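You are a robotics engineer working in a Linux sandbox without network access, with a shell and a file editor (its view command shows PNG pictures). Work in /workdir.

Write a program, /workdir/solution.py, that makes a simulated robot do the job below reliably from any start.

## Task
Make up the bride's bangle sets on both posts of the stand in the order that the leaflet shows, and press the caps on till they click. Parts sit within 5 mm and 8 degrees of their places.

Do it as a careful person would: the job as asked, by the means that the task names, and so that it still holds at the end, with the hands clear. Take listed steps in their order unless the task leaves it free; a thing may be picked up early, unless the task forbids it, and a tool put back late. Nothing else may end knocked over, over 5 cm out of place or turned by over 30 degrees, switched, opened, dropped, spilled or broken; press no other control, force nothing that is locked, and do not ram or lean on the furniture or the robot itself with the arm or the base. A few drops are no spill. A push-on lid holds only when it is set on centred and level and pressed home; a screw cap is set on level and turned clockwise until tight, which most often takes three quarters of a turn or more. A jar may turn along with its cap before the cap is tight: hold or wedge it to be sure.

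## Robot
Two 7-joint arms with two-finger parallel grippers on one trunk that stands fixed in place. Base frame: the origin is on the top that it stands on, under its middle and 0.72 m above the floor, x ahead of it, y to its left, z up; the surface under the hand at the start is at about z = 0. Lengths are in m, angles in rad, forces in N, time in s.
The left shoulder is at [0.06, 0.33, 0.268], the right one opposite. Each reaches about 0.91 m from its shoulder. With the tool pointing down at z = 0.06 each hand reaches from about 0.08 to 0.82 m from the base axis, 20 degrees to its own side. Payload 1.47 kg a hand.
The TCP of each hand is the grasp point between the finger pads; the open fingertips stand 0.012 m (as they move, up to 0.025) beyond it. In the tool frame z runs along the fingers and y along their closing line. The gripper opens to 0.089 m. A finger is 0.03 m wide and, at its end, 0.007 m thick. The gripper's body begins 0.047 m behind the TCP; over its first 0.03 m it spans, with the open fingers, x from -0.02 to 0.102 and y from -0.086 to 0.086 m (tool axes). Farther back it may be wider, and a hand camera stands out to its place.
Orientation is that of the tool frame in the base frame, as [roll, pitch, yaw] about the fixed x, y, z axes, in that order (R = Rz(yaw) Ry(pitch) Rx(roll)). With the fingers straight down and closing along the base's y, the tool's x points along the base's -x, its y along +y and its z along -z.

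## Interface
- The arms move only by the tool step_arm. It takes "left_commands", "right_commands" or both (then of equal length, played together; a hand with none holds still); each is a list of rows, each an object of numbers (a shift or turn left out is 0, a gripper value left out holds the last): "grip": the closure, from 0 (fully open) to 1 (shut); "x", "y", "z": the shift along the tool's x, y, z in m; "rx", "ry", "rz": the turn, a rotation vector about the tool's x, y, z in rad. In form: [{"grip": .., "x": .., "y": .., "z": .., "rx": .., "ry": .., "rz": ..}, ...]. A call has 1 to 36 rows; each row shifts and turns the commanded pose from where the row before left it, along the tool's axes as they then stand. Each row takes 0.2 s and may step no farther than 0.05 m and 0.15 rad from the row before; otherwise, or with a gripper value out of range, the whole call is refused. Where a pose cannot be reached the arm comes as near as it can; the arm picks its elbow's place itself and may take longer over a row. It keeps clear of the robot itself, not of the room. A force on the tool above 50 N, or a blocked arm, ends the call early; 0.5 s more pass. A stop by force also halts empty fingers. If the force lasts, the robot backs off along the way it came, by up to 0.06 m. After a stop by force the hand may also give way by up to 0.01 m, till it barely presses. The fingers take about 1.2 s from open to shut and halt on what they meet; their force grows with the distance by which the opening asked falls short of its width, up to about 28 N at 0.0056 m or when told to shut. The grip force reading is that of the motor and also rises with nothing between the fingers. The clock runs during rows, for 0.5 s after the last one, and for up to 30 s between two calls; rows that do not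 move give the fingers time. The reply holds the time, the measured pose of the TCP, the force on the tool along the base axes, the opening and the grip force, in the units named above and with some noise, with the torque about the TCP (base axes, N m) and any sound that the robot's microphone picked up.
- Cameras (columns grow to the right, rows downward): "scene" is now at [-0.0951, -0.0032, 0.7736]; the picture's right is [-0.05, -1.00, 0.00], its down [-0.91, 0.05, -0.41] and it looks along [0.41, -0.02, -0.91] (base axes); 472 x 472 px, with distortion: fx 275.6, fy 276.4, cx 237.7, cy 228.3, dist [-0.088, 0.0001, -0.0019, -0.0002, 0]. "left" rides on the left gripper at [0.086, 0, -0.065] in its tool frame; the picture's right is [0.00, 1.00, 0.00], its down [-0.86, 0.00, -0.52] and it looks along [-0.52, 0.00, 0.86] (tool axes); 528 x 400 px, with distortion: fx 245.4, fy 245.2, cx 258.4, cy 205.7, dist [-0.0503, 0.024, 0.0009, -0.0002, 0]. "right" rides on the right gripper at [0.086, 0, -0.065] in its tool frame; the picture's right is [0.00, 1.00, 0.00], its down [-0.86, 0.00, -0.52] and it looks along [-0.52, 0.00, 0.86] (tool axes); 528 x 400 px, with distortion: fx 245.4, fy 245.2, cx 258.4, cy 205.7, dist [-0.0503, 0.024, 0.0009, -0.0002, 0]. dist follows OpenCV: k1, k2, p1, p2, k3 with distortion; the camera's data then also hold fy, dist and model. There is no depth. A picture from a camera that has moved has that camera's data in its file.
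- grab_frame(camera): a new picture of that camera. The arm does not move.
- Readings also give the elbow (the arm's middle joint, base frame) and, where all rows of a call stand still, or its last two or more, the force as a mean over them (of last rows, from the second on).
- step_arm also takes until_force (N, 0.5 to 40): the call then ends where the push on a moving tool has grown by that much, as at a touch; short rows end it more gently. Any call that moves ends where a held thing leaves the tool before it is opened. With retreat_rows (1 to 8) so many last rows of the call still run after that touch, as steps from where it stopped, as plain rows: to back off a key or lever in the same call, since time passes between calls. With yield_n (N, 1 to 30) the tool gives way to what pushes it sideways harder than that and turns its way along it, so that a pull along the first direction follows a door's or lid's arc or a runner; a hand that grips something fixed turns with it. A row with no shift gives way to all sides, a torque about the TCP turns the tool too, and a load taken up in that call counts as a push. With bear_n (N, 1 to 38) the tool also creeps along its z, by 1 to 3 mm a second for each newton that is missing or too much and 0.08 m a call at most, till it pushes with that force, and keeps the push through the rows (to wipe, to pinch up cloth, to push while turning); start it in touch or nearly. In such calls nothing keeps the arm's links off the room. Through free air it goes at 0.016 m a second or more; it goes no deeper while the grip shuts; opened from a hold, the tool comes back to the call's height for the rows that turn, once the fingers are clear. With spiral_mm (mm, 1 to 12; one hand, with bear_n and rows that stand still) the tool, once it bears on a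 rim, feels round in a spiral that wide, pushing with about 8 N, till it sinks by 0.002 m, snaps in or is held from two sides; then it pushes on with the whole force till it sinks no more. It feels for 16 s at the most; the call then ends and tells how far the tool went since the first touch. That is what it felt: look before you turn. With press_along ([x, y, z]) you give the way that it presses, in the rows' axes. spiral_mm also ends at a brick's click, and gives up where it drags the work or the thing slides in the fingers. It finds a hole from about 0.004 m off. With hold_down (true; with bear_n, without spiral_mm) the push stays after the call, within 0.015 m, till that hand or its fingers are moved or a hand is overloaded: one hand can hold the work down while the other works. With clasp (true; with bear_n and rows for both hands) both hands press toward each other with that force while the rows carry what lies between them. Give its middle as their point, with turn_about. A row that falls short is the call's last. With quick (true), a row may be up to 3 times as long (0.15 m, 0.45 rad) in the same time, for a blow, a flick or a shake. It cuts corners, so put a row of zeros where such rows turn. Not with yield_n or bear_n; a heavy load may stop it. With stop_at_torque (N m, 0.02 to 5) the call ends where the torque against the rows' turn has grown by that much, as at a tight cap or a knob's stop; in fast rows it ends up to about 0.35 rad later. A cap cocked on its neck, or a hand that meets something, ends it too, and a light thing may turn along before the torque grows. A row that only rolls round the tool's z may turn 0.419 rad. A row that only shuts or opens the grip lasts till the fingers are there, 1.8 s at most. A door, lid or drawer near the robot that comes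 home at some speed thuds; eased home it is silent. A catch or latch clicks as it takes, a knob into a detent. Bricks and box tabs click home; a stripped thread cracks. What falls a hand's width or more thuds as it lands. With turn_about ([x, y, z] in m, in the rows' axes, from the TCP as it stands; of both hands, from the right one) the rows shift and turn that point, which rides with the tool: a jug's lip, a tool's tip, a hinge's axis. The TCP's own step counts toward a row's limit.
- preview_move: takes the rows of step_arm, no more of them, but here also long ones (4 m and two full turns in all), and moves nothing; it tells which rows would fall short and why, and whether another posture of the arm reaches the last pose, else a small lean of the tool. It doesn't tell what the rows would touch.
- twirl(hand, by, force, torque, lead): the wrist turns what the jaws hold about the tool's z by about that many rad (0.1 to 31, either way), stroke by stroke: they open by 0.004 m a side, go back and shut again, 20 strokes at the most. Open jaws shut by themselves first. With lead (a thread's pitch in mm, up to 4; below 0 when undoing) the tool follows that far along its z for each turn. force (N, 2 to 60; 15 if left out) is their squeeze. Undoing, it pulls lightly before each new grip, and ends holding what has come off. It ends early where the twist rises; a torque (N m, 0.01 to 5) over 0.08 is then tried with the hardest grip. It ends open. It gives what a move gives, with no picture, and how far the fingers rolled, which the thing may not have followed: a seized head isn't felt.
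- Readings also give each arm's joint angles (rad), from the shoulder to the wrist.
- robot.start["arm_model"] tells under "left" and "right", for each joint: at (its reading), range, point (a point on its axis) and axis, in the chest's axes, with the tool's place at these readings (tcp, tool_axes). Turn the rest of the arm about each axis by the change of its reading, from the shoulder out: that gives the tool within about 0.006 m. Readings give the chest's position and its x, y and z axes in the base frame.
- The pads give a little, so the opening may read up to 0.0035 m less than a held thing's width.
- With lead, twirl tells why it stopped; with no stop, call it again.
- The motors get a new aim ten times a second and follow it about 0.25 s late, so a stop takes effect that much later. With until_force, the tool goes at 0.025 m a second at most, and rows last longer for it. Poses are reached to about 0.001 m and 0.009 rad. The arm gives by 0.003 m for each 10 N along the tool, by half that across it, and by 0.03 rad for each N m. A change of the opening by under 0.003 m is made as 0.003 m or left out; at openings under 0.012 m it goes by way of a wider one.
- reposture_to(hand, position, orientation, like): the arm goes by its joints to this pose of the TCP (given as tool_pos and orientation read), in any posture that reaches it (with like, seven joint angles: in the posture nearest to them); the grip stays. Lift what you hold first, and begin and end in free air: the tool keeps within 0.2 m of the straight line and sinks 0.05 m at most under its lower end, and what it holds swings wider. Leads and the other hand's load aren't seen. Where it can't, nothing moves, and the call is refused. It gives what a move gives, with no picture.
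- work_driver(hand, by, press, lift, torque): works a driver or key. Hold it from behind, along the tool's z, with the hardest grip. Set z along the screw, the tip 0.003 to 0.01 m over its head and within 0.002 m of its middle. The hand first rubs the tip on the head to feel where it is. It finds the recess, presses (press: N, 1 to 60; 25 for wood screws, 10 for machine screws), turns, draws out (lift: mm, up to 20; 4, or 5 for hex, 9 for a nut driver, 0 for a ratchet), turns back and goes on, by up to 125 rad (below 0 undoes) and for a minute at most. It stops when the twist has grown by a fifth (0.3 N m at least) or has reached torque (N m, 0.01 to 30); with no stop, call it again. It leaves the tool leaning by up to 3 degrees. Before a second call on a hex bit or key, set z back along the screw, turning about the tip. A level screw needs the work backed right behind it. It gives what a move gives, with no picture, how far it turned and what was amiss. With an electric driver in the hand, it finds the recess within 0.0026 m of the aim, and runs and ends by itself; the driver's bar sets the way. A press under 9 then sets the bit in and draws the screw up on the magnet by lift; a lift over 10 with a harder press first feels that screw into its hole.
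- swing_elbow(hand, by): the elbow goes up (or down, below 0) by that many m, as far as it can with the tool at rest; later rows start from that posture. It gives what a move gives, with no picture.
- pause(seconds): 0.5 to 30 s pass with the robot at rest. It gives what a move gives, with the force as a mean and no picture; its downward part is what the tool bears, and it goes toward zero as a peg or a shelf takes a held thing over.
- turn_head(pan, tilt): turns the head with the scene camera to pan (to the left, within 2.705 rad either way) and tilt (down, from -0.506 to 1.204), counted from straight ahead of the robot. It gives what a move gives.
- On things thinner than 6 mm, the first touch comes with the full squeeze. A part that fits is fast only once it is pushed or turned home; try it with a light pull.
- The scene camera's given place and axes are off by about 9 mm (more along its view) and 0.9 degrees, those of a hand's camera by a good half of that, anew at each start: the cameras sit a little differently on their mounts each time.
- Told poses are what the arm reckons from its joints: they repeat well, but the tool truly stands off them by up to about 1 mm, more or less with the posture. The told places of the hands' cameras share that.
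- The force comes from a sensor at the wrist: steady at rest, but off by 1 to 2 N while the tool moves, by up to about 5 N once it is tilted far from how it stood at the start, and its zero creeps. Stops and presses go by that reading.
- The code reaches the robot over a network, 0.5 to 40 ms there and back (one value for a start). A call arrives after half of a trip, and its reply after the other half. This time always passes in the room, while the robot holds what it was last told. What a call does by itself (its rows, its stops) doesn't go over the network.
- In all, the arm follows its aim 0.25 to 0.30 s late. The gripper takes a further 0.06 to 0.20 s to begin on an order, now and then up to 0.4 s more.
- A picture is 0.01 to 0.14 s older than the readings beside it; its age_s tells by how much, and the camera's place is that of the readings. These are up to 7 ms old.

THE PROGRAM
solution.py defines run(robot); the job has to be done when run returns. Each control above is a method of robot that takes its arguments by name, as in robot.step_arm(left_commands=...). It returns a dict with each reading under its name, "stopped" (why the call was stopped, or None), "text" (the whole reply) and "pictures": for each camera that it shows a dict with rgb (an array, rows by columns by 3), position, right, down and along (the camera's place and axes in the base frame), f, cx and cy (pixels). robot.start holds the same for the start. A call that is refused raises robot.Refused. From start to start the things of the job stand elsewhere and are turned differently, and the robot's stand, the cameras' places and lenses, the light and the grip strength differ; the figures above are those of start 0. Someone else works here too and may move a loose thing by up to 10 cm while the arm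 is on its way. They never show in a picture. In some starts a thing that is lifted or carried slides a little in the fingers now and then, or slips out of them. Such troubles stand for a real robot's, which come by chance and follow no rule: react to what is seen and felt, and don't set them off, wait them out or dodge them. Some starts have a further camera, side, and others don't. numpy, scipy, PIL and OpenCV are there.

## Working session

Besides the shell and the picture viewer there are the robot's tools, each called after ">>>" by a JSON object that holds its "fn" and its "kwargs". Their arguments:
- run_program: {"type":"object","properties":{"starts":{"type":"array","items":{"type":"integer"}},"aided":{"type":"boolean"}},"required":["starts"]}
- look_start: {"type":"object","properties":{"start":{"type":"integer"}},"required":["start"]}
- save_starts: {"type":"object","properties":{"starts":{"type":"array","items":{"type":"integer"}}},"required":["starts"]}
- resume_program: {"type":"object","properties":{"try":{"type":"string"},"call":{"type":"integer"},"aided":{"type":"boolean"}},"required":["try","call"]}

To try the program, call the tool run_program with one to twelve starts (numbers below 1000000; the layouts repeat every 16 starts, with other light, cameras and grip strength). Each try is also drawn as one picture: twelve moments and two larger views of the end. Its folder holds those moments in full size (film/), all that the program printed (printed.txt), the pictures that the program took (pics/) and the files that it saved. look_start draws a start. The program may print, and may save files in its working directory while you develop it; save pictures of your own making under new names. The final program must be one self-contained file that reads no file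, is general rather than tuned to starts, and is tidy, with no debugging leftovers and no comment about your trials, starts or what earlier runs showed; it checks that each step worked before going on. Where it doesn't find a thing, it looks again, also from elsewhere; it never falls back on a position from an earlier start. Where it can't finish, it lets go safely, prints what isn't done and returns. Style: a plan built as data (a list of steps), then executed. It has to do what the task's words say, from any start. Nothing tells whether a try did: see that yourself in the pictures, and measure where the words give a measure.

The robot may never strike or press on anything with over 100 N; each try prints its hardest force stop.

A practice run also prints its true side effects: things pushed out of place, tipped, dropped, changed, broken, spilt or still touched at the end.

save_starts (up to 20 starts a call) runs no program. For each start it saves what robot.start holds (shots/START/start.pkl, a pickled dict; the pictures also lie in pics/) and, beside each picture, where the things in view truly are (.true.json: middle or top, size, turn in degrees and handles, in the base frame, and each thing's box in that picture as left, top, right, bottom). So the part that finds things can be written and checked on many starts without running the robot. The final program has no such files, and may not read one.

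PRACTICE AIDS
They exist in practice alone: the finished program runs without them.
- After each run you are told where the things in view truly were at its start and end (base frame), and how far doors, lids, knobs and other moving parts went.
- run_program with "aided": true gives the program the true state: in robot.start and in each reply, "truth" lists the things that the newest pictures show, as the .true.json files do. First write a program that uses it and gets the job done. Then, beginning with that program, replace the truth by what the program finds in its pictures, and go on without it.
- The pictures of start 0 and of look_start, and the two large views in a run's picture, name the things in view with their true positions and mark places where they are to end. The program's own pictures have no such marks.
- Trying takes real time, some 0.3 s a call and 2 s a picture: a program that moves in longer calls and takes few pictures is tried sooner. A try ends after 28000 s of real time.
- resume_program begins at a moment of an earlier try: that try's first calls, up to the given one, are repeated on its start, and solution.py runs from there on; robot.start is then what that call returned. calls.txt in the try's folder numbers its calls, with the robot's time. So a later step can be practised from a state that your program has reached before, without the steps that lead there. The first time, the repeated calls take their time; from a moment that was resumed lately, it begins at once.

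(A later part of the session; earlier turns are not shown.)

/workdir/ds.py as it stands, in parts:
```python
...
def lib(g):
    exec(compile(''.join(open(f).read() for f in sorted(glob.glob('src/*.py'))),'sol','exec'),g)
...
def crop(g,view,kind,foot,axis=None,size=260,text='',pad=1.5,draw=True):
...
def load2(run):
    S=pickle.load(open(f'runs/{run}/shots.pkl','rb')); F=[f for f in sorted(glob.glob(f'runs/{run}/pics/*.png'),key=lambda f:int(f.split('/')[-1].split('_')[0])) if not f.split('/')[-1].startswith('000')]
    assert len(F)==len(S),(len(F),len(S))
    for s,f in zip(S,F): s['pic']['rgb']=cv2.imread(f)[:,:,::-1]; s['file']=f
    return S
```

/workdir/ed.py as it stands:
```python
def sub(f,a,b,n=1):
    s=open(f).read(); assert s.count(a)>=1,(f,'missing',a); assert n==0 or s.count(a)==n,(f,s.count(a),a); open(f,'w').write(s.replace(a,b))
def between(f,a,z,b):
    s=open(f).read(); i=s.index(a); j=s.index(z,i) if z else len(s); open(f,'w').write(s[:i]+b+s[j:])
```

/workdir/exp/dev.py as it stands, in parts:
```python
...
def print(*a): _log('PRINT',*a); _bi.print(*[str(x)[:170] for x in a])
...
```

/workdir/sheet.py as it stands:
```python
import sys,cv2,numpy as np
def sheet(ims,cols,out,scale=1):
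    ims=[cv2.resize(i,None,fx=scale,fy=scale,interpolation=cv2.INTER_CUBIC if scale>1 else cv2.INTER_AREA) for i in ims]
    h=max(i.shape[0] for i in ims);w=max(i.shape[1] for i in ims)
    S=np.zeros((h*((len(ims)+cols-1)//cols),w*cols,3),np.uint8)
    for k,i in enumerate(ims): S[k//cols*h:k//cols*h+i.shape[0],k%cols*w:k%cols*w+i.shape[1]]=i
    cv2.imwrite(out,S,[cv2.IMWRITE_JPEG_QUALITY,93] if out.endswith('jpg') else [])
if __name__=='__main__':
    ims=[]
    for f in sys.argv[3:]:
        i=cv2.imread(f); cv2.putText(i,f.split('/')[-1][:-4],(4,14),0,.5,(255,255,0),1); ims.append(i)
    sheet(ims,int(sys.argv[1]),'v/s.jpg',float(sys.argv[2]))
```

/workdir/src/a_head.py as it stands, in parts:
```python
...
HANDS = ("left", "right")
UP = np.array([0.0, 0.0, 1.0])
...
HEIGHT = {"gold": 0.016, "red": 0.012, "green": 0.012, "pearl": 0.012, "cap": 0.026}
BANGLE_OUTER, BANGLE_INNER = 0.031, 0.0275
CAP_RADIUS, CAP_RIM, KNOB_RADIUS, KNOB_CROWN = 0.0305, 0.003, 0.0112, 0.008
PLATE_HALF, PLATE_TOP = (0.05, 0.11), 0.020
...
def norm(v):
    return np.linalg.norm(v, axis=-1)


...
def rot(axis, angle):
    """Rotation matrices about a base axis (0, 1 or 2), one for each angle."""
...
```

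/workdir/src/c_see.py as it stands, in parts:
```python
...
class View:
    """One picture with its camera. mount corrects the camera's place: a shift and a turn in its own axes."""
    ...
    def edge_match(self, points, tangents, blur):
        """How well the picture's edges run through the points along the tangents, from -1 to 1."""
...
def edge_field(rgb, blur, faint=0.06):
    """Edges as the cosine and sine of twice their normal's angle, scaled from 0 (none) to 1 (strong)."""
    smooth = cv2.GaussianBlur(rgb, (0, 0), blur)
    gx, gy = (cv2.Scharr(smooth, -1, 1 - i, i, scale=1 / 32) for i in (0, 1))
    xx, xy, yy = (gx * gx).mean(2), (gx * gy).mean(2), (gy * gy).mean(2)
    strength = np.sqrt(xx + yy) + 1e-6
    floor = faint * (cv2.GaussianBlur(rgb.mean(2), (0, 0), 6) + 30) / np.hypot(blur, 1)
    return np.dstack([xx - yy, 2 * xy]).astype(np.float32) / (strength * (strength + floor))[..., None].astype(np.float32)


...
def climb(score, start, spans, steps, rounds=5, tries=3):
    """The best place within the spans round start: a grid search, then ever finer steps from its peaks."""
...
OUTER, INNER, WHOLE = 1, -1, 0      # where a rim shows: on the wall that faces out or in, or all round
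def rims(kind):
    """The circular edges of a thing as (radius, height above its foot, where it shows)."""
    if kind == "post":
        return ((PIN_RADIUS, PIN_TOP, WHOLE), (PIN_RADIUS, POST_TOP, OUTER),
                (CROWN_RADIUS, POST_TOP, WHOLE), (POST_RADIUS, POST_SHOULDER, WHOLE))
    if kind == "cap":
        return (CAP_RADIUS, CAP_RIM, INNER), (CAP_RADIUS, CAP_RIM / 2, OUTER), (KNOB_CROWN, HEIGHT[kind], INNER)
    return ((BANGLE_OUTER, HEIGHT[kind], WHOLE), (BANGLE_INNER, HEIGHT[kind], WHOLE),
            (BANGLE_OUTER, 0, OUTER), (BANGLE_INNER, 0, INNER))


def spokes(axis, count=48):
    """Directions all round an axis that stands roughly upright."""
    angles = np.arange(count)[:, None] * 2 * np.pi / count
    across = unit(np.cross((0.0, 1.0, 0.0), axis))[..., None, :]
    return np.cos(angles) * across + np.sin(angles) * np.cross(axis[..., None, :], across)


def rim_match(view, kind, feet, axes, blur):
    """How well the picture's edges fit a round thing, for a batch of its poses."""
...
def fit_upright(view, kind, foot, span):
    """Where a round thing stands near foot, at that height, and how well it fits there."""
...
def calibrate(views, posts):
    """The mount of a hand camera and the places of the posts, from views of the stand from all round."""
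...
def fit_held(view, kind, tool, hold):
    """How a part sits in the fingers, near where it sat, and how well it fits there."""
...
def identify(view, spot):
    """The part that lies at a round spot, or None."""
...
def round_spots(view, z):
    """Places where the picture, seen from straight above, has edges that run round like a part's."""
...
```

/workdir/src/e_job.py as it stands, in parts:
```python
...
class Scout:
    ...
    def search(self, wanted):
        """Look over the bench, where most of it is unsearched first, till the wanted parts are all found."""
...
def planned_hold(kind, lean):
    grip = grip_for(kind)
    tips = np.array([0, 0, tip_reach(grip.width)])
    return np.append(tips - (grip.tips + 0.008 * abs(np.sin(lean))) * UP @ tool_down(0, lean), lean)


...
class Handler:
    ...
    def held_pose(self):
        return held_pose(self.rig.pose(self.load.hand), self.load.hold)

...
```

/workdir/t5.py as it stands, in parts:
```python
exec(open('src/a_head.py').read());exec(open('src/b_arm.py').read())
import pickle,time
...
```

```bash
cd /workdir && cat > t1.py <<'E'
from ds import *
lib(globals())
def pose(st,h): return np.array(st[h+'_tool_pos']),Rotation.from_euler('xyz',st[h+'_orientation']).as_matrix()
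import re
A=[]
for run in ('011_start9','011_start4','011_start15','011_start46'):
  S=load2(run); L=open(f'runs/{run}/log.txt').read()
  for i,s in enumerate(S):
    if s['tag'][-1]=='line_up':
        m=re.search(r'look %d .*\n.*fit_held (\w+)'%i,L); kind=m.group(1)
        h=s['hand']; p,R=pose(s['state'],h); v=View(s['pic'],s['mount'])
        t=min([t for t in s['truth'] if 'bangle' in t['name'] and 'stand' not in t['name'] or 'cap' in t['name']],key=lambda t:norm(np.array(t['centre'])-p))
        st=[t for t in s['truth'] if 'stand' in t['name']][0]
        if t['tilt']>2: continue
        foot=np.array(t['centre'])-HEIGHT[kind]/2*UP
        lean=np.arcsin(R[2,0])
        hold=np.append((foot-p)@R,lean)
        fit,mt=fit_held(v,kind,(p,R),hold)
        y=np.radians(st['yaw']); posts=[np.array(st['centre'])*(1,1,0)+k*.058*np.array([np.cos(y),np.sin(y),0]) for k in(1,-1)]
        post=min(posts,key=lambda q:norm((q-p)[:2]))
        f,m2=fit_upright(v,'post',post,.008)
        R0=R@rot(1,-lean)
        e=(held_pose((p,R),fit)[0]-foot)@R0*1e3; e2=(f-post)@R0*1e3
        # hover
        j=max(k for k in range(i) if 'pick' in S[k]['tag']); sj=S[j]; vj=View(sj['pic'],sj['mount']); pj,Rj=pose(sj['state'],h); aim=pj+.16*Rj[:,2]
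        tj=min(sj['truth'],key=lambda t:norm(np.array(t['centre'])-aim)); fj=np.array(tj['centre'])*(1,1,0)
        sp=round_spots(vj,0.); sp=sp[norm(sp-fj).argmin()]
        e3=(identify(vj,sp).foot-fj)@(Rj@rot(1,-np.arcsin(Rj[2,0])))*1e3
        print(run,i,h,kind,'lean %.2f'%lean,'ring',e,'post',e2[:2],'rel',(e-e2)[:2],'hover',e3[:2],'true hold',(hold-planned_hold(kind,lean))[:3]*1e3,st['centre'])
        A.append(np.r_[e,e2[:2],(e-e2)[:2],e3[:2]])
print(np.mean(A,0),np.std(A,0))
E
python3 t1.py
```

```text
011_start9 18 right gold lean 0.00 ring [-1.6  -0.65  0.55] post [-0.22  0.13] rel [-1.38 -0.78] hover [-0.29  0.01] true hold [ 1.03  0.31 -0.3 ] [0.275, -0.515, 0.057]
011_start9 21 right gold lean -0.00 ring [-1.3  -0.11  0.52] post [-0.1   0.47] rel [-1.2  -0.58] hover [ 0.1  -0.23] true hold [ 0.01  0.12 -0.12] [0.275, -0.515, 0.057]
011_start9 24 right red lean -0.00 ring [-1.54 -0.78  1.37] post [0.21 0.25] rel [-1.75 -1.03] hover [-0.34 -0.73] true hold [-0.17  0.61 -0.42] [0.275, -0.515, 0.057]
011_start9 27 right red lean -0.00 ring [-1.28 -0.18  0.91] post [-0.08  0.55] rel [-1.19 -0.73] hover [ 0.56 -0.53] true hold [ 0.14  0.21 -0.32] [0.275, -0.515, 0.057]
011_start9 30 right green lean -0.00 ring [-2.31  0.57  1.83] post [0.27 0.49] rel [-2.58  0.08] hover [ 3.18 -0.16] true hold [-2.55 -0.74  0.1 ] [0.275, -0.515, 0.057]
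011_start9 33 right green lean -0.40 ring [-1.21 -0.05  0.16] post [ 0.67 -0.07] rel [-1.87  0.03] hover [-0.14 -0.64] true hold [-0.44  0.42  0.24] [0.275, -0.516, 0.057]
011_start9 38 right green lean -0.04 ring [-1.67 -0.68  1.31] post [-0.51  0.  ] rel [-1.16 -0.69] hover [-0.14 -0.64] true hold [-1.76  0.39  2.56] [0.275, -0.516, 0.057]
011_start9 41 right pearl lean -0.00 ring [-0.83  0.23  0.8 ] post [0.12 0.02] rel [-0.95  0.2 ] hover [-0.56 -0.66] true hold [ 1.13 -0.55 -0.2 ] [0.275, -0.516, 0.057]
011_start9 44 right pearl lean 0.00 ring [-1.63 -0.84  1.32] post [0.19 0.1 ] rel [-1.81 -0.94] hover [-0.46 -0.  ] true hold [-0.36  0.68 -0.32] [0.275, -0.516, 0.057]
011_start9 47 right red lean 0.00 ring [-2.13  0.44  1.37] post [-0.06  0.24] rel [-2.07  0.2 ] hover [-0.53 -0.58] true hold [ 0.15 -0.5   0.08] [0.275, -0.516, 0.057]
011_start9 50 right red lean 0.00 ring [-1.85  0.03  0.66] post [-0.03 -0.17] rel [-1.81  0.2 ] hover [-0.19  0.57] true hold [ 0.95 -0.21  0.29] [0.275, -0.516, 0.057]
011_start9 53 right gold lean 0.00 ring [-1.16  0.33  0.55] post [-0.05  0.29] rel [-1.11  0.04] hover [-0.35 -0.04] true hold [ 1.1  -0.34  0.29] [0.275, -0.516, 0.057]
011_start9 56 right gold lean -0.20 ring [-0.91 -0.12 -0.17] post [ 0.32 -0.32] rel [-1.23  0.2 ] hover [-0.68 -0.16] true hold [ 0.14 -0.29 -0.19] [0.275, -0.516, 0.057]
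011_start9 59 right cap lean 0.20 ring [-1.34 -0.57  1.26] post [-0.21  0.08] rel [-1.13 -0.65] hover [ 0.25 -0.23] true hold [ 0.03  0.47 -0.45] [0.275, -0.516, 0.057]
011_start9 61 right cap lean -0.00 ring [-1.25 -0.25  0.72] post [ 0.38 -0.34] rel [-1.63  0.09] hover [-0.05  0.13] true hold [-0.1  -0.08 -0.59] [0.275, -0.516, 0.057]
011_start4 26 left gold lean -0.00 ring [-2.09  0.47  0.45] post [-0.72  0.35] rel [-1.37  0.12] hover [-0.18  0.66] true hold [-0.02 -0.41  0.39] [0.275, -0.115, 0.057]
011_start4 29 right gold lean 0.00 ring [-0.4  -0.52 -0.17] post [0. 0.] rel [-0.4  -0.52] hover [ 0.14 -0.57] true hold [ 0.46  0.53 -0.52] [0.275, -0.115, 0.057]
011_start4 32 right red lean -0.00 ring [-1.84 -0.11  0.81] post [0. 0.] rel [-1.84 -0.11] hover [0.43 0.09] true hold [ 0.54 -0.07  0.28] [0.275, -0.115, 0.057]
011_start4 35 right red lean 0.00 ring [-1.43  0.28  0.38] post [0.08 0.14] rel [-1.51  0.14] hover [ 0.29 -0.15] true hold [ 0.71 -0.34  0.1 ] [0.275, -0.115, 0.057]
011_start4 38 right green lean 0.00 ring [-1.4  -0.    0.63] post [0.43 0.2 ] rel [-1.83 -0.2 ] hover [-0.35 -0.01] true hold [ 1.3  -0.04 -0.2 ] [0.275, -0.115, 0.057]
011_start4 40 right green lean 0.19 ring [-1.96 -0.08  2.12] post [-0.01 -0.37] rel [-1.95  0.28] hover [-0.35 -0.01] true hold [ 0.69  0.37 -2.25] [0.275, -0.115, 0.057]
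011_start4 43 right green lean -0.00 ring [-1.62 -0.31  0.7 ] post [0.38 0.17] rel [-2.   -0.48] hover [ 5.28 -1.16] true hold [-4.53  0.12  0.6 ] [0.275, -0.115, 0.057]
011_start4 46 right pearl lean -0.00 ring [-1.22 -0.33  0.46] post [0.6 0.1] rel [-1.82 -0.43] hover [ 0.66 -0.17] true hold [ 0.68  0.45 -0.52] [0.275, -0.115, 0.057]
011_start4 49 right pearl lean -0.20 ring [-0.78  0.29 -0.13] post [0.59 0.39] rel [-1.36 -0.1 ] hover [ 0.69 -0.44] true hold [-1.69 -0.32  1.19] [0.275, -0.115, 0.057]
011_start4 51 right pearl lean -0.02 ring [-0.36 -0.14  0.54] post [0.42 0.43] rel [-0.78 -0.57] hover [ 0.69 -0.44] true hold [-2.36  0.18  1.6 ] [0.275, -0.115, 0.057]
011_start4 52 right pearl lean -0.02 ring [-0.89 -0.41  0.81] post [0.55 0.06] rel [-1.44 -0.47] hover [ 0.69 -0.44] true hold [-2.26  0.4   0.99] [0.275, -0.115, 0.057]
011_start4 53 right pearl lean -0.02 ring [-1.13 -0.15  0.85] post [0.47 0.05] rel [-1.59 -0.19] hover [ 0.69 -0.44] true hold [-2.4   0.19  1.07] [0.275, -0.115, 0.057]
011_start4 54 right pearl lean -0.02 ring [-1.05 -0.62  0.9 ] post [0.79 0.09] rel [-1.84 -0.71] hover [ 0.69 -0.44] true hold [-2.39  0.64  1.08] [0.275, -0.115, 0.057]
011_start4 55 right pearl lean -0.02 ring [-0.92 -0.44 -0.04] post [0.73 0.08] rel [-1.66 -0.52] hover [ 0.69 -0.44] true hold [-2.53  0.45  1.58] [0.275, -0.115, 0.057]
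011_start4 56 right pearl lean -0.02 ring [-1.41 -0.7   0.28] post [0.55 0.05] rel [-1.95 -0.75] hover [ 0.69 -0.44] true hold [-2.37  0.45  1.58] [0.275, -0.115, 0.057]
011_start15 16 right gold lean -0.40 ring [-3.55  0.17  0.62] post [-0.2   0.53] rel [-3.34 -0.36] hover [-1.53  0.18] true hold [ 0.75  0.03 -0.81] [0.225, -0.465, 0.057]
011_start15 18 right gold lean -0.15 ring [-1.73 -0.44  0.36] post [-0.43  0.2 ] rel [-1.3  -0.64] hover [-1.53  0.18] true hold [-1.86  0.22  1.02] [0.225, -0.465, 0.057]
011_start15 21 right gold lean -0.20 ring [-1.6   0.17 -0.32] post [-0.18  0.34] rel [-1.42 -0.18] hover [-0.07  0.14] true hold [-0.06  0.04 -0.05] [0.225, -0.465, 0.057]
011_start15 24 right red lean -0.00 ring [-2.34  0.71  0.88] post [0.16 0.62] rel [-2.5   0.08] hover [0.93 0.44] true hold [ 0.25 -0.25  0.18] [0.225, -0.465, 0.057]
011_start15 27 right red lean -0.20 ring [-1.89  0.38  0.79] post [-0.09  0.24] rel [-1.79  0.14] hover [-0.5   0.01] true hold [-0.3  -0.35 -0.01] [0.225, -0.465, 0.057]
011_start15 30 right green lean -0.00 ring [-1.77 -0.28  0.77] post [0.17 0.29] rel [-1.94 -0.57] hover [3.57 1.44] true hold [-3.66  0.59  0.2 ] [0.225, -0.465, 0.057]
011_start15 33 right green lean -0.20 ring [-2.51  0.3   0.66] post [-0.66  0.2 ] rel [-1.85  0.1 ] hover [-0.    0.45] true hold [ 1.28 -0.   -0.14] [0.226, -0.466, 0.057]
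011_start15 36 right pearl lean 0.00 ring [-1.68  0.19  0.81] post [-0.87  0.22] rel [-0.81 -0.03] hover [ 0.29 -0.12] true hold [ 0.22 -0.27 -0.22] [0.226, -0.466, 0.057]
011_start15 39 right pearl lean -0.20 ring [-2.23 -0.11  0.01] post [-0.47 -0.08] rel [-1.75 -0.02] hover [-0.51  0.33] true hold [ 0.28  0.13 -0.03] [0.226, -0.466, 0.057]
011_start46 24 right gold lean -0.00 ring [-0.96 -0.45 -0.13] post [-0.18  0.15] rel [-0.78 -0.6 ] hover [ 0.29 -0.33] true hold [ 0.95  0.21 -0.42] [0.275, 0.085, 0.057]
011_start46 27 left gold lean -0.00 ring [-1.26  0.82  0.76] post [0.4  0.97] rel [-1.66 -0.15] hover [ 0.87 -0.22] true hold [-1.37 -0.72 -0.21] [0.275, 0.085, 0.057]
011_start46 30 right red lean -0.00 ring [-1.49 -0.31  0.59] post [-0.23  0.36] rel [-1.26 -0.67] hover [-0.66 -0.38] true hold [ 1.08  0.44 -0.41] [0.275, 0.085, 0.057]
011_start46 33 right red lean 0.00 ring [-1.56 -0.25 -0.38] post [-0.21  0.12] rel [-1.35 -0.38] hover [0.05 0.51] true hold [ 1.03 -0.    0.6 ] [0.275, 0.085, 0.057]
011_start46 36 left green lean 0.00 ring [-1.26  0.3   1.01] post [0.39 0.18] rel [-1.65  0.12] hover [ 0.14 -1.49] true hold [ 0.34 -0.29  0.37] [0.275, 0.085, 0.057]
011_start46 39 right green lean -0.00 ring [-1.35 -0.35  0.22] post [0.05 0.17] rel [-1.4  -0.53] hover [-0.65 -0.37] true hold [0.74 0.09 0.27] [0.275, 0.085, 0.057]
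011_start46 42 right pearl lean -0.00 ring [-1.95 -0.65  0.84] post [0.02 0.28] rel [-1.97 -0.93] hover [0.28 0.2 ] true hold [-0.07  0.5   0.08] [0.275, 0.085, 0.057]
011_start46 45 right pearl lean -0.20 ring [-2.04 -0.57  1.22] post [0.28 0.02] rel [-2.32 -0.59] hover [-0.73  0.07] true hold [-0.05  0.26 -0.46] [0.275, 0.085, 0.057]
[-1.52 -0.12  0.65  0.08  0.18 -1.6  -0.3   0.24 -0.15] [0.56 0.41 0.53 0.38 0.25 0.51 0.37 1.16 0.48]
```

```bash
cd /workdir && cat > held.py <<'E'
from ds import *
lib(globals())
import re
def pose(st,h): return np.array(st[h+'_tool_pos']),Rotation.from_euler('xyz',st[h+'_orientation']).as_matrix()
def data(runs=('011_start9','011_start4','011_start15','011_start46')):
 H=[];V=[]
 for run in runs:
  S=load2(run); L=open(f'runs/{run}/log.txt').read(); last=-1
  for i,s in enumerate(S):
    if s['tag'][-1]=='line_up':
        j=max(k for k in range(i) if 'pick' in S[k]['tag'])
        if j==last: continue
        last=j
        m=re.search(r'look %d .*\n.*fit_held (\w+)'%i,L); kind=m.group(1)
        h=s['hand']; p,R=pose(s['state'],h); v=View(s['pic'],s['mount'])
        t=min([t for t in s['truth'] if 'bangle' in t['name'] and 'stand' not in t['name'] or 'cap' in t['name']],key=lambda t:norm(np.array(t['centre'])-p))
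        if t['tilt']>2: continue
        foot=np.array(t['centre'])-HEIGHT[kind]/2*UP
        lean=np.arcsin(R[2,0])
        H.append(dict(run=run,i=i,kind=kind,view=v,tool=(p,R),foot=foot,hold=np.append((foot-p)@R,lean),R0=R@rot(1,-lean)))
        sj=S[j]; vj=View(sj['pic'],sj['mount']); pj,Rj=pose(sj['state'],h); aim=pj+.16*Rj[:,2]
        tj=min(sj['truth'],key=lambda t:norm(np.array(t['centre'])-aim)); fj=np.array(tj['centre'])*(1,1,0)
        V.append(dict(run=run,i=j,kind=kind,view=vj,foot=fj,R0=Rj@rot(1,-np.arcsin(Rj[2,0]))))
 return H,V
E
cat > t2.py <<'E'
from held import *
H,V=data()
ims=[]
for k in (0,2,4,6,12): ims+= [crop(globals(),H[k]['view'],H[k]['kind'],H[k]['foot'],size=400,pad=1.15,draw=d) for d in (True,)]
for d in V:
    if d['kind']=='green' and len(ims)<8 and d['i'] in (29,42): ims.append(crop(globals(),d['view'],d['kind'],d['foot'],size=400,pad=1.3,draw=False))
cv2.imwrite('v/s.jpg',np.vstack([np.hstack(ims[:4]),np.hstack(ims[4:8])]))
E
python3 t2.py
```

```text
(no output)
```

View /workdir/v/s.jpg

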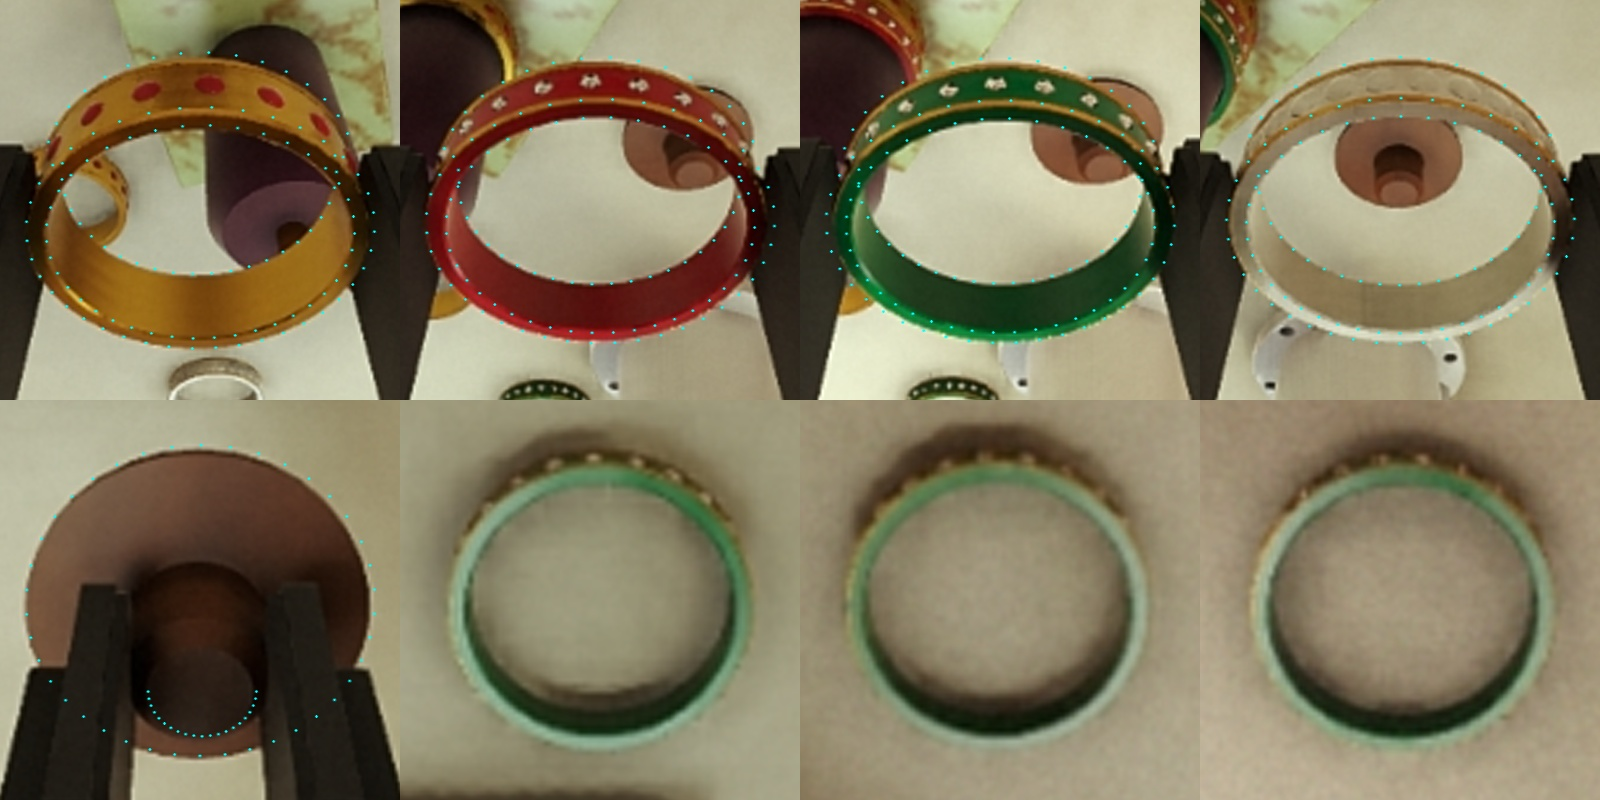

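```bash
cd /workdir && cat > t3.py <<'E'
from held import *
H,V=data()
out=spokes(UP,96); tan=np.cross(UP,out)
rs=np.arange(.025,.0335,.0001); hs=np.arange(-.003,.020,.0001)
ims=[]
for D,blur in((H,.8),(V,.7)):
 row=[]
 for kind in ('gold','red','green','pearl','cap'):
  M=0;n=0
  for d in D:
    if d['kind']!=kind: continue
    P=d['foot']+hs[:,None,None,None]*UP+rs[:,None,None]*out
    M=M+d['view'].edge_match(P,tan,blur).mean(-1); n+=1
  M/=n
  pk=np.argwhere((M==ndimage.maximum_filter(M,15))&(M>.3))
  print(kind,n,[(round(rs[j]*1e3,1),round(hs[i]*1e3,1),round(float(M[i,j]),2)) for i,j in pk])
  row.append(cv2.resize(cv2.applyColorMap(np.clip((M[::-1]-.1)*400,0,255).astype(np.uint8),cv2.COLORMAP_JET),None,fx=2,fy=2))
 ims.append(np.hstack(row))
cv2.imwrite('v/s.jpg',np.vstack(ims))
E
python3 t3.py | sed 's/np.float64//g'
```

```text
gold 10 [((29.2), (-0.7), 0.49), ((30.2), (16.6), 0.53), ((27.5), (16.9), 0.61)]
red 10 [((29.3), (-1.0), 0.56), ((25.5), (3.0), 0.57), ((31.3), (3.1), 0.33), ((33.4), (8.6), 0.39), ((30.1), (12.4), 0.61), ((27.5), (13.1), 0.62)]
green 8 [((28.7), (-0.6), 0.56), ((31.2), (2.2), 0.32), ((25.4), (3.0), 0.55), ((33.4), (8.9), 0.4), ((27.4), (12.5), 0.67), ((30.0), (12.5), 0.65)]
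pearl 8 [((29.4), (-1.1), 0.39), ((25.4), (2.9), 0.35), ((29.2), (10.8), 0.45), ((27.2), (12.4), 0.55), ((30.4), (12.5), 0.47)]
cap 2 [((30.3), (3.1), 0.52)]
gold 10 [((29.8), (-3.0), 0.51), ((27.5), (-0.2), 0.51), ((32.0), (4.8), 0.56), ((25.1), (5.1), 0.51), ((30.6), (15.9), 0.64), ((27.3), (16.6), 0.65)]
red 10 [((25.7), (4.0), 0.62), ((32.1), (4.7), 0.62), ((30.1), (11.1), 0.65), ((27.8), (15.0), 0.67)]
green 8 [((27.1), (-0.0), 0.57), ((32.1), (2.9), 0.56), ((25.4), (3.8), 0.6), ((29.5), (9.5), 0.65), ((27.4), (12.9), 0.68)]
pearl 8 [((25.0), (-3.0), 0.45), ((27.4), (0.1), 0.49), ((28.9), (7.3), 0.67), ((26.9), (11.7), 0.75), ((30.3), (12.4), 0.65), ((28.2), (16.3), 0.58)]
cap 2 [((30.1), (2.9), 0.77)]
```

```bash
cd /workdir && cat > t4.py <<'E'
import held
from held import *
H,V=data()
old=held.rims
for ro,ri,rb,hb,rc in((.031,.0275,.031,0,.0305),(.0303,.0275,.0303,0,.0302),(.0303,.0272,.0303,0,.030),(.0305,.027,.0305,0,.0298),(.030,.027,.0305,0,.0298),(.0302,.027,.0302,0,.0298),(.030,.027,.030,0,.0298)):
  def rims(kind):
    if kind=='post': return old(kind)
    if kind=='cap': return (rc, CAP_RIM, INNER), (rc, CAP_RIM / 2, OUTER), (KNOB_CROWN, HEIGHT[kind], INNER)
    return ((ro,HEIGHT[kind],0),(ri,HEIGHT[kind],0),(rb,hb,1),(ri,hb,-1))
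  held.rims=rims
  print(ro,ri,rb,hb,rc)
  for kind in HEIGHT:
    E=[]
    for d in H:
      if d['kind']==kind:
        fit,m=fit_held(d['view'],kind,d['tool'],d['hold']); E.append(np.r_[(held_pose(d['tool'],fit)[0]-d['foot'])@d['R0']*1e3,(fit[3]-d['hold'][3])*100,m])
    F=[]
    for d in V:
      if d['kind']==kind:
        f,m=fit_upright(d['view'],kind,d['foot'],.007); F.append(np.r_[((f-d['foot'])@d['R0']*1e3)[:2],m])
    print('  ',kind,np.mean(E,0),np.std(E,0)[:3],'hover',np.mean(F,0),np.std(F,0))
E
python3 t4.py
```

```text
0.031 0.0275 0.031 0 0.0305
   gold [-1.48  0.01  0.27  0.17  0.6 ] [0.81 0.44 0.39] hover [-0.18 -0.05  0.62] [0.59 0.31 0.05]
   red [-1.73  0.02  0.74  0.06  0.66] [0.32 0.42 0.48] hover [-0.01 -0.07  0.63] [0.5  0.46 0.02]
   green [-1.68  0.02  0.75 -0.05  0.66] [0.46 0.32 0.49] hover [ 1.   -0.21  0.61] [2.03 0.9  0.06]
   pearl [-1.54 -0.22  0.67  0.15  0.55] [0.51 0.41 0.49] hover [-0.02 -0.04  0.6 ] [0.55 0.3  0.02]
   cap [-1.3  -0.41  0.99 -0.12  0.57] [0.05 0.16 0.27] hover [ 0.06 -0.01  0.73] [0.15 0.11 0.02]
0.0303 0.0275 0.0303 0 0.0302
   gold [-0.24 -0.02 -0.64  0.24  0.61] [0.87 0.45 0.41] hover [ 0.09 -0.14  0.63] [0.52 0.35 0.05]
   red [-0.61 -0.04 -0.15  0.21  0.67] [0.33 0.43 0.52] hover [ 0.21 -0.06  0.64] [0.46 0.42 0.02]
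   green [-0.49 -0.07 -0.15  0.12  0.69] [0.58 0.34 0.41] hover [ 1.26 -0.39  0.62] [1.98 0.66 0.06]
   pearl [-0.14 -0.27 -0.38 -0.03  0.55] [0.53 0.38 0.43] hover [-0.1  -0.1   0.62] [0.52 0.3  0.03]
   cap [-0.57 -0.35  0.14  0.    0.57] [0.07 0.16 0.19] hover [ 0.16 -0.09  0.74] [0.16 0.09 0.02]
0.0303 0.0272 0.0303 0 0.03
   gold [ 0.18 -0.03 -1.02  0.24  0.61] [0.75 0.44 0.38] hover [ 0.14 -0.15  0.63] [0.51 0.36 0.05]
   red [-0.1  -0.   -0.69  0.09  0.67] [0.35 0.42 0.51] hover [ 0.27 -0.06  0.64] [0.48 0.45 0.02]
   green [ 0.03 -0.02 -0.61  0.06  0.68] [0.44 0.3  0.38] hover [ 0.79 -0.43  0.63] [1.66 0.63 0.06]
   pearl [ 0.25 -0.24 -0.79 -0.08  0.55] [0.52 0.4  0.39] hover [-0.11 -0.08  0.63] [0.48 0.28 0.03]
   cap [-0.21 -0.33 -0.27  0.12  0.57] [0.16 0.16 0.18] hover [ 0.03 -0.07  0.74] [0.12 0.17 0.02]
0.0305 0.027 0.0305 0 0.0298
   gold [-0.03 -0.02 -0.89  0.44  0.59] [0.67 0.43 0.33] hover [ 0.07 -0.13  0.63] [0.53 0.37 0.05]
   red [-0.29 -0.02 -0.53  0.28  0.65] [0.31 0.44 0.57] hover [ 0.25 -0.07  0.64] [0.48 0.46 0.02]
   green [-0.09  0.01 -0.59  0.09  0.65] [0.45 0.29 0.44] hover [ 0.75 -0.37  0.62] [1.76 0.55 0.06]
   pearl [ 0.   -0.22 -0.6   0.25  0.54] [0.46 0.39 0.41] hover [ 0.02 -0.08  0.63] [0.43 0.32 0.03]
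   cap [ 0.27 -0.31 -0.86  0.52  0.57] [0.23 0.12 0.18] hover [ 0.03 -0.07  0.73] [0.12 0.17 0.03]
0.03 0.027 0.0305 0 0.0298
   gold [ 0.48 -0.05 -1.32  0.51  0.6 ] [0.75 0.43 0.39] hover [ 0.21 -0.14  0.62] [0.55 0.41 0.05]
   red [ 0.28 -0.01 -1.13  0.3   0.67] [0.25 0.42 0.51] hover [ 0.27 -0.05  0.65] [0.48 0.4  0.02]
   green [ 0.21 -0.08 -0.87  0.27  0.68] [0.37 0.42 0.47] hover [ 0.34 -0.18  0.63] [0.33 0.56 0.06]
   pearl [ 0.63 -0.2  -1.18  0.1   0.55] [0.51 0.34 0.42] hover [-0.05 -0.05  0.62] [0.43 0.3  0.03]
   cap [ 0.27 -0.31 -0.86  0.52  0.57] [0.23 0.12 0.18] hover [ 0.03 -0.07  0.73] [0.12 0.17 0.03]
0.0302 0.027 0.0302 0 0.0298
   gold [ 0.53 -0.02 -1.31  0.31  0.6 ] [0.79 0.42 0.42] hover [ 0.2  -0.17  0.62] [0.49 0.38 0.05]
   red [ 0.28  0.01 -1.1   0.15  0.67] [0.35 0.42 0.52] hover [ 0.35 -0.06  0.64] [0.53 0.46 0.02]
   green [ 0.37 -0.01 -0.9   0.19  0.67] [0.66 0.31 0.43] hover [ 0.85 -0.41  0.63] [1.61 0.65 0.06]
   pearl [ 0.57 -0.22 -1.06  0.06  0.55] [0.56 0.4  0.4 ] hover [-0.13 -0.07  0.63] [0.44 0.27 0.03]
   cap [ 0.27 -0.31 -0.86  0.52  0.57] [0.23 0.12 0.18] hover [ 0.03 -0.07  0.73] [0.12 0.17 0.03]
0.03 0.027 0.03 0 0.0298
   gold [ 0.83 -0.07 -1.54  0.27  0.6 ] [1.08 0.41 0.53] hover [ 0.27 -0.13  0.62] [0.54 0.4  0.05]
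   red [ 0.6  -0.02 -1.31  0.18  0.67] [0.32 0.43 0.51] hover [ 0.36 -0.1   0.64] [0.51 0.4  0.02]
   green [ 0.83 -0.04 -1.26  0.08  0.68] [0.48 0.3  0.41] hover [ 0.33 -0.27  0.62] [0.23 0.55 0.06]
   pearl [ 1.05 -0.26 -1.43  0.01  0.55] [0.48 0.37 0.36] hover [-0.07 -0.05  0.63] [0.44 0.3  0.03]
   cap [ 0.27 -0.31 -0.86  0.52  0.57] [0.23 0.12 0.18] hover [ 0.03 -0.07  0.73] [0.12 0.17 0.03]
```

```bash
cd /workdir && cat > t4.py <<'E'
import held
from held import *
H,V=data()
old=held.rims
for ro,ri,rc,dh,pen in((.0303,.0272,.030,0,0),(.0303,.0272,.030,.0007,10),(.0303,.0272,.030,.0007,30),(.0303,.0272,.030,.0007,100)):
  def rims(kind):
    if kind=='post': return old(kind)
    if kind=='cap': return (rc, CAP_RIM+dh, INNER), (rc, CAP_RIM / 2+dh, OUTER), (KNOB_CROWN, HEIGHT[kind]+dh, INNER)
    return ((ro,HEIGHT[kind]+dh,0),(ri,HEIGHT[kind]+dh,0),(ro,dh,1),(ri,dh,-1))
  held.rims=rims
  def fit_held(view, kind, tool, hold):
    def score(holds, coarse):
        return rim_match(view, kind, *held_pose(tool, holds), 1.5 if coarse else 0.8) - np.minimum(np.abs(holds-hold)*(0,0,pen,.4),.04).sum(1)
    return climb(score, hold, (0.012, 0, 0.007, 0.3), (0.001, 0.001, 0.001, 0.05), rounds=7, tries=5)
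  print(ro,ri,rc,dh,pen)
  for kind in HEIGHT:
    E=[]
    for d in H:
      if d['kind']==kind:
        fit,m=fit_held(d['view'],kind,d['tool'],planned_hold(kind,d['hold'][3])); E.append(np.r_[(held_pose(d['tool'],fit)[0]-d['foot'])@d['R0']*1e3,(fit[3]-d['hold'][3])*100,m])
    print('  ',kind,np.mean(E,0),np.std(E,0)[:3],np.array(E)[:,0])
ef=held.edge_field
for boost,faint in((0,.06),(1,.06),(2,.06),(2,.1),(3,.1),(0,.12),(0,.03)):
    held.edge_field=lambda rgb,blur:ef(rgb+boost*(rgb-rgb.mean(2,keepdims=True)),blur,faint)
    print(boost,faint,end=' ')
    for kind in HEIGHT:
      F=[]
      for d in V:
        if d['kind']==kind:
          d['view'].edge_fields={}
          for o in((.002,0,0),(-.001,.002,0),(-.001,-.002,0)):
            f,m=fit_upright(d['view'],kind,d['foot']+o,.007); F.append(np.r_[norm(f-d['foot'])*1e3,m])
      print(kind,np.mean(F,0),np.max(F,0)[:1],end='')
    print()
E
python3 t4.py
```

```text
0.0303 0.0272 0.03 0 0
   gold [ 0.15 -0.03 -0.99  0.25  0.61] [0.73 0.42 0.37] [-0.17  0.45  0.25  0.8  -0.74  1.18 -1.44  0.08  0.58  0.53]
   red [-0.14 -0.01 -0.65  0.12  0.67] [0.33 0.43 0.5 ] [ 0.14  0.3  -0.6  -0.26 -0.28  0.08 -0.8   0.11 -0.06 -0.03]
   green [ 0.03 -0.01 -0.6   0.05  0.68] [0.49 0.3  0.4 ] [-0.55  0.85  0.17  0.04 -0.34 -0.67  0.49  0.21]
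   pearl [ 0.25 -0.24 -0.78 -0.06  0.55] [0.51 0.4  0.36] [ 0.91  0.09  0.43  1.1  -0.32 -0.42 -0.02  0.26]
   cap [-0.22 -0.31 -0.25  0.12  0.57] [0.27 0.16 0.32] [-0.48  0.05]
0.0303 0.0272 0.03 0.0007 10
   gold [ 0.03 -0.04 -0.2   0.34  0.6 ] [0.66 0.44 0.32] [-0.37  0.3   0.43  0.41 -0.59  0.9  -1.54 -0.02  0.45  0.33]
   red [-0.08 -0.03  0.02  0.06  0.67] [0.28 0.42 0.39] [ 0.36  0.26 -0.37 -0.16 -0.04 -0.16 -0.53  0.32 -0.21 -0.22]
   green [ 0.16 -0.04 -0.02  0.01  0.67] [0.43 0.29 0.28] [-0.22  0.82  0.01  0.36  0.05 -0.52  0.74  0.02]
   pearl [ 0.18 -0.26  0.    0.02  0.55] [0.56 0.38 0.39] [ 0.59  0.18  0.32  1.33 -0.44 -0.5  -0.25  0.23]
   cap [-0.31 -0.33  0.48  0.    0.57] [0.05 0.17 0.05] [-0.36 -0.26]
0.0303 0.0272 0.03 0.0007 30
   gold [-0.22 -0.09  0.1   0.59  0.6 ] [0.6  0.52 0.25] [-0.56  0.12  0.53 -0.19 -0.09  0.42 -1.54 -0.68 -0.54  0.3 ]
   red [-0.05 -0.03 -0.01 -0.03  0.67] [0.27 0.43 0.32] [ 0.36  0.26 -0.07 -0.15  0.01 -0.2  -0.33  0.34 -0.21 -0.48]
   green [ 0.25 -0.03 -0.1  -0.04  0.67] [0.51 0.29 0.29] [-0.02  0.81 -0.11  0.48  0.12 -0.5   1.17  0.02]
   pearl [ 0.11 -0.27  0.08  0.13  0.55] [0.66 0.39 0.43] [ 0.59  0.23 -0.34  1.52 -0.46 -0.63 -0.25  0.23]
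   cap [-0.34 -0.35  0.54  0.    0.57] [0.02 0.15 0.01] [-0.36 -0.32]
0.0303 0.0272 0.03 0.0007 100
   gold [-0.25 -0.09  0.12  0.64  0.6 ] [0.58 0.52 0.28] [-0.56  0.12  0.53 -0.19 -0.09  0.22 -1.54 -0.68 -0.57  0.3 ]
   red [-0.03 -0.03 -0.03 -0.09  0.67] [0.28 0.42 0.32] [ 0.36  0.26  0.15 -0.15  0.01 -0.2  -0.33  0.34 -0.21 -0.48]
   green [ 0.31 -0.01 -0.15 -0.11  0.67] [0.5  0.32 0.25] [ 0.46  0.81 -0.11  0.48  0.12 -0.5   1.17  0.02]
   pearl [ 0.11 -0.27  0.08  0.14  0.55] [0.66 0.39 0.43] [ 0.59  0.23 -0.37  1.52 -0.46 -0.63 -0.25  0.23]
   cap [-0.37 -0.33  0.56  0.    0.57] [0.01 0.17 0.03] [-0.36 -0.38]
0 0.06 gold [0.68 0.63] [1.16]red [0.76 0.64] [1.42]green [1.38 0.63] [5.56]pearl [0.51 0.63] [1.18]cap [0.34 0.74] [0.38]
1 0.06 gold [0.65 0.7 ] [1.06]red [0.7  0.72] [1.34]green [0.67 0.68] [1.14]pearl [0.52 0.63] [1.18]cap [0.34 0.74] [0.38]
2 0.06 gold [0.66 0.75] [1.06]red [0.66 0.77] [1.12]green [0.67 0.71] [1.1]pearl [0.53 0.64] [1.2]cap [0.33 0.74] [0.38]
2 0.1 gold [0.63 0.66] [1.06]red [0.64 0.68] [1.13]green [0.64 0.62] [1.03]pearl [0.53 0.54] [1.2]cap [0.33 0.64] [0.38]
3 0.1 gold [0.64 0.7 ] [1.1]red [0.62 0.73] [1.04]green [0.67 0.66] [1.02]pearl [0.53 0.55] [1.19]cap [0.33 0.65] [0.38]
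0 0.12 gold [0.66 0.49] [1.18]red [0.72 0.5 ] [1.37]green [1.34 0.49] [5.58]pearl [0.51 0.49] [1.19]cap [0.32 0.59] [0.38]
0 0.03 gold [0.66 0.74] [1.08]red [0.77 0.75] [1.47]green [1.57 0.73] [5.53]pearl [0.53 0.73] [1.2]cap [0.34 0.84] [0.38]
```

```bash
cd /workdir && python3 - <<'E'
from ed import *
sub('src/c_see.py',"""    smooth = cv2.GaussianBlur(rgb, (0, 0), blur)
""","""    smooth = cv2.GaussianBlur(2 * rgb - rgb.mean(2, keepdims=True), (0, 0), blur)    # colour outweighs shadow
""")
sub('src/c_see.py',"""    return ((BANGLE_OUTER, HEIGHT[kind], WHOLE), (BANGLE_INNER, HEIGHT[kind], WHOLE),
            (BANGLE_OUTER, 0, OUTER), (BANGLE_INNER, 0, INNER))""","""    return ((BANGLE_RIM, HEIGHT[kind], WHOLE), (BANGLE_INNER, HEIGHT[kind], WHOLE),
            (BANGLE_RIM, 0, OUTER), (BANGLE_INNER, 0, INNER))""")
sub('src/a_head.py',"BANGLE_OUTER, BANGLE_INNER = 0.031, 0.0275","BANGLE_OUTER, BANGLE_RIM, BANGLE_INNER = 0.031, 0.0303, 0.0272")
sub('src/a_head.py',"= 0.0305, 0.003, 0.0112","= 0.030, 0.003, 0.0112")
E
cat > t4.py <<'E'
from held import *
H,V=data()
for kind in HEIGHT:
    E=[]
    for d in H:
      if d['kind']==kind:
        fit,m=fit_held(d['view'],kind,d['tool'],planned_hold(kind,d['hold'][3])); E.append(np.r_[(held_pose(d['tool'],fit)[0]-d['foot'])@d['R0']*1e3,(fit[3]-d['hold'][3])*100,m])
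    print('  ',kind,np.mean(E,0),np.std(E,0)[:3],np.array(E)[:,0])
for run in ('011_start9','011_start4','011_start15','011_start46'):
    S=load2(run)
    for h in HANDS:
        s=[s for s in S if s['tag'][-1]=='calibrate_cameras' and s['hand']==h]
        if s:
            m,p=calibrate([View(x['pic']) for x in s],s[0]['posts']); print(run,h,m*1e3,[x for x in S if x['hand']==h][-1]['mount']*1e3,p.mean(0)*1e3)
E
python3 t4.py; ls; ls exp
```

```text
   gold [ 0.06 -0.03 -0.97  0.2   0.65] [1.12 0.41 0.52] [ 0.    0.46  0.22  0.91 -0.71  1.24 -2.92  0.06  0.62  0.68]
   red [-0.15 -0.   -0.64  0.    0.71] [0.31 0.39 0.51] [ 0.03  0.33 -0.66 -0.39 -0.13  0.07 -0.63 -0.11  0.13 -0.11]
   green [-0.25 -0.03 -0.37  0.12  0.72] [0.38 0.36 0.33] [-0.61  0.35  0.07 -0.03 -0.41 -0.88 -0.06 -0.44]
   pearl [ 0.28 -0.24 -0.8  -0.09  0.56] [0.52 0.4  0.36] [ 0.91  0.12  0.43  1.18 -0.32 -0.37 -0.02  0.32]
   cap [-0.25 -0.31 -0.22  0.15  0.58] [0.19 0.17 0.24] [-0.44 -0.07]
011_start9 right [-0.76  1.52 -4.23 -6.54  1.49  1.1 ] [-0.84  1.57 -4.15 -6.59  1.96  1.4 ] [ 275.03 -514.89    0.  ]
011_start4 left [-3.19 -1.94  7.2  -5.4   4.17  3.18] [-3.14 -1.78  7.14 -4.52  3.81  2.97] [ 274.65 -114.68    0.  ]
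011_start4 right [-1.56  5.43 -1.08 -1.2   2.61  1.92] [-1.47  5.5  -0.98 -0.99  2.16  1.64] [ 275.18 -114.97    0.  ]
011_start15 right [-0.18  3.1   0.4  -7.64 -1.31 -0.74] [-0.18  3.06  0.42 -7.94 -1.27 -0.71] [ 224.51 -464.89    0.  ]
011_start46 left [ -3.59  -4.51  -3.03 -13.46  -2.01  -0.5 ] [ -3.64  -4.4   -2.92 -13.04  -1.71  -0.32] [275.08  84.02   0.  ]
011_start46 right [ 1.23  2.1  -9.85  1.73 -5.44 -3.32] [ 1.19  2.11 -9.88  1.69 -5.15 -3.15] [274.93  85.02   0.  ]
det.pkl
ds.py
ed.py
exp
held.py
lay.py
mk.sh
mont.py
mounts.pkl
pics
runs
sheet.py
shots
solution.py
src
start0
t1.py
t2.py
t3.py
t4.py
t5.py
t6.py
u1.py
u10.py
u11.py
u12.py
u2.py
u3.py
u4.py
u5.py
u6.py
u7.py
u8.py
u9.py
v
dev.py
e1.py
e2.py
e3.py
e4.py
e5.py
e6.py
go.py
kin.py
lib.py
```

```bash
cd /workdir && cat > t2.py <<'E'
from held import *
H,V=data()
ims=[]
G=[d for d in H if d['kind']=='gold']; P=[d for d in H if d['kind']=='pearl']
for d in [G[6],G[5],G[4],G[3],P[3],P[0]]:
    fit,m=fit_held(d['view'],d['kind'],d['tool'],planned_hold(d['kind'],d['hold'][3]))
    ims.append(crop(globals(),d['view'],d['kind'],*held_pose(d['tool'],fit),size=500,pad=1.1,text=str((fit-d['hold'])*1e3)))
cv2.imwrite('v/s.jpg',np.vstack([np.hstack(ims[:3]),np.hstack(ims[3:8])]))
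E
python3 t2.py
```

```text
(no output)
```

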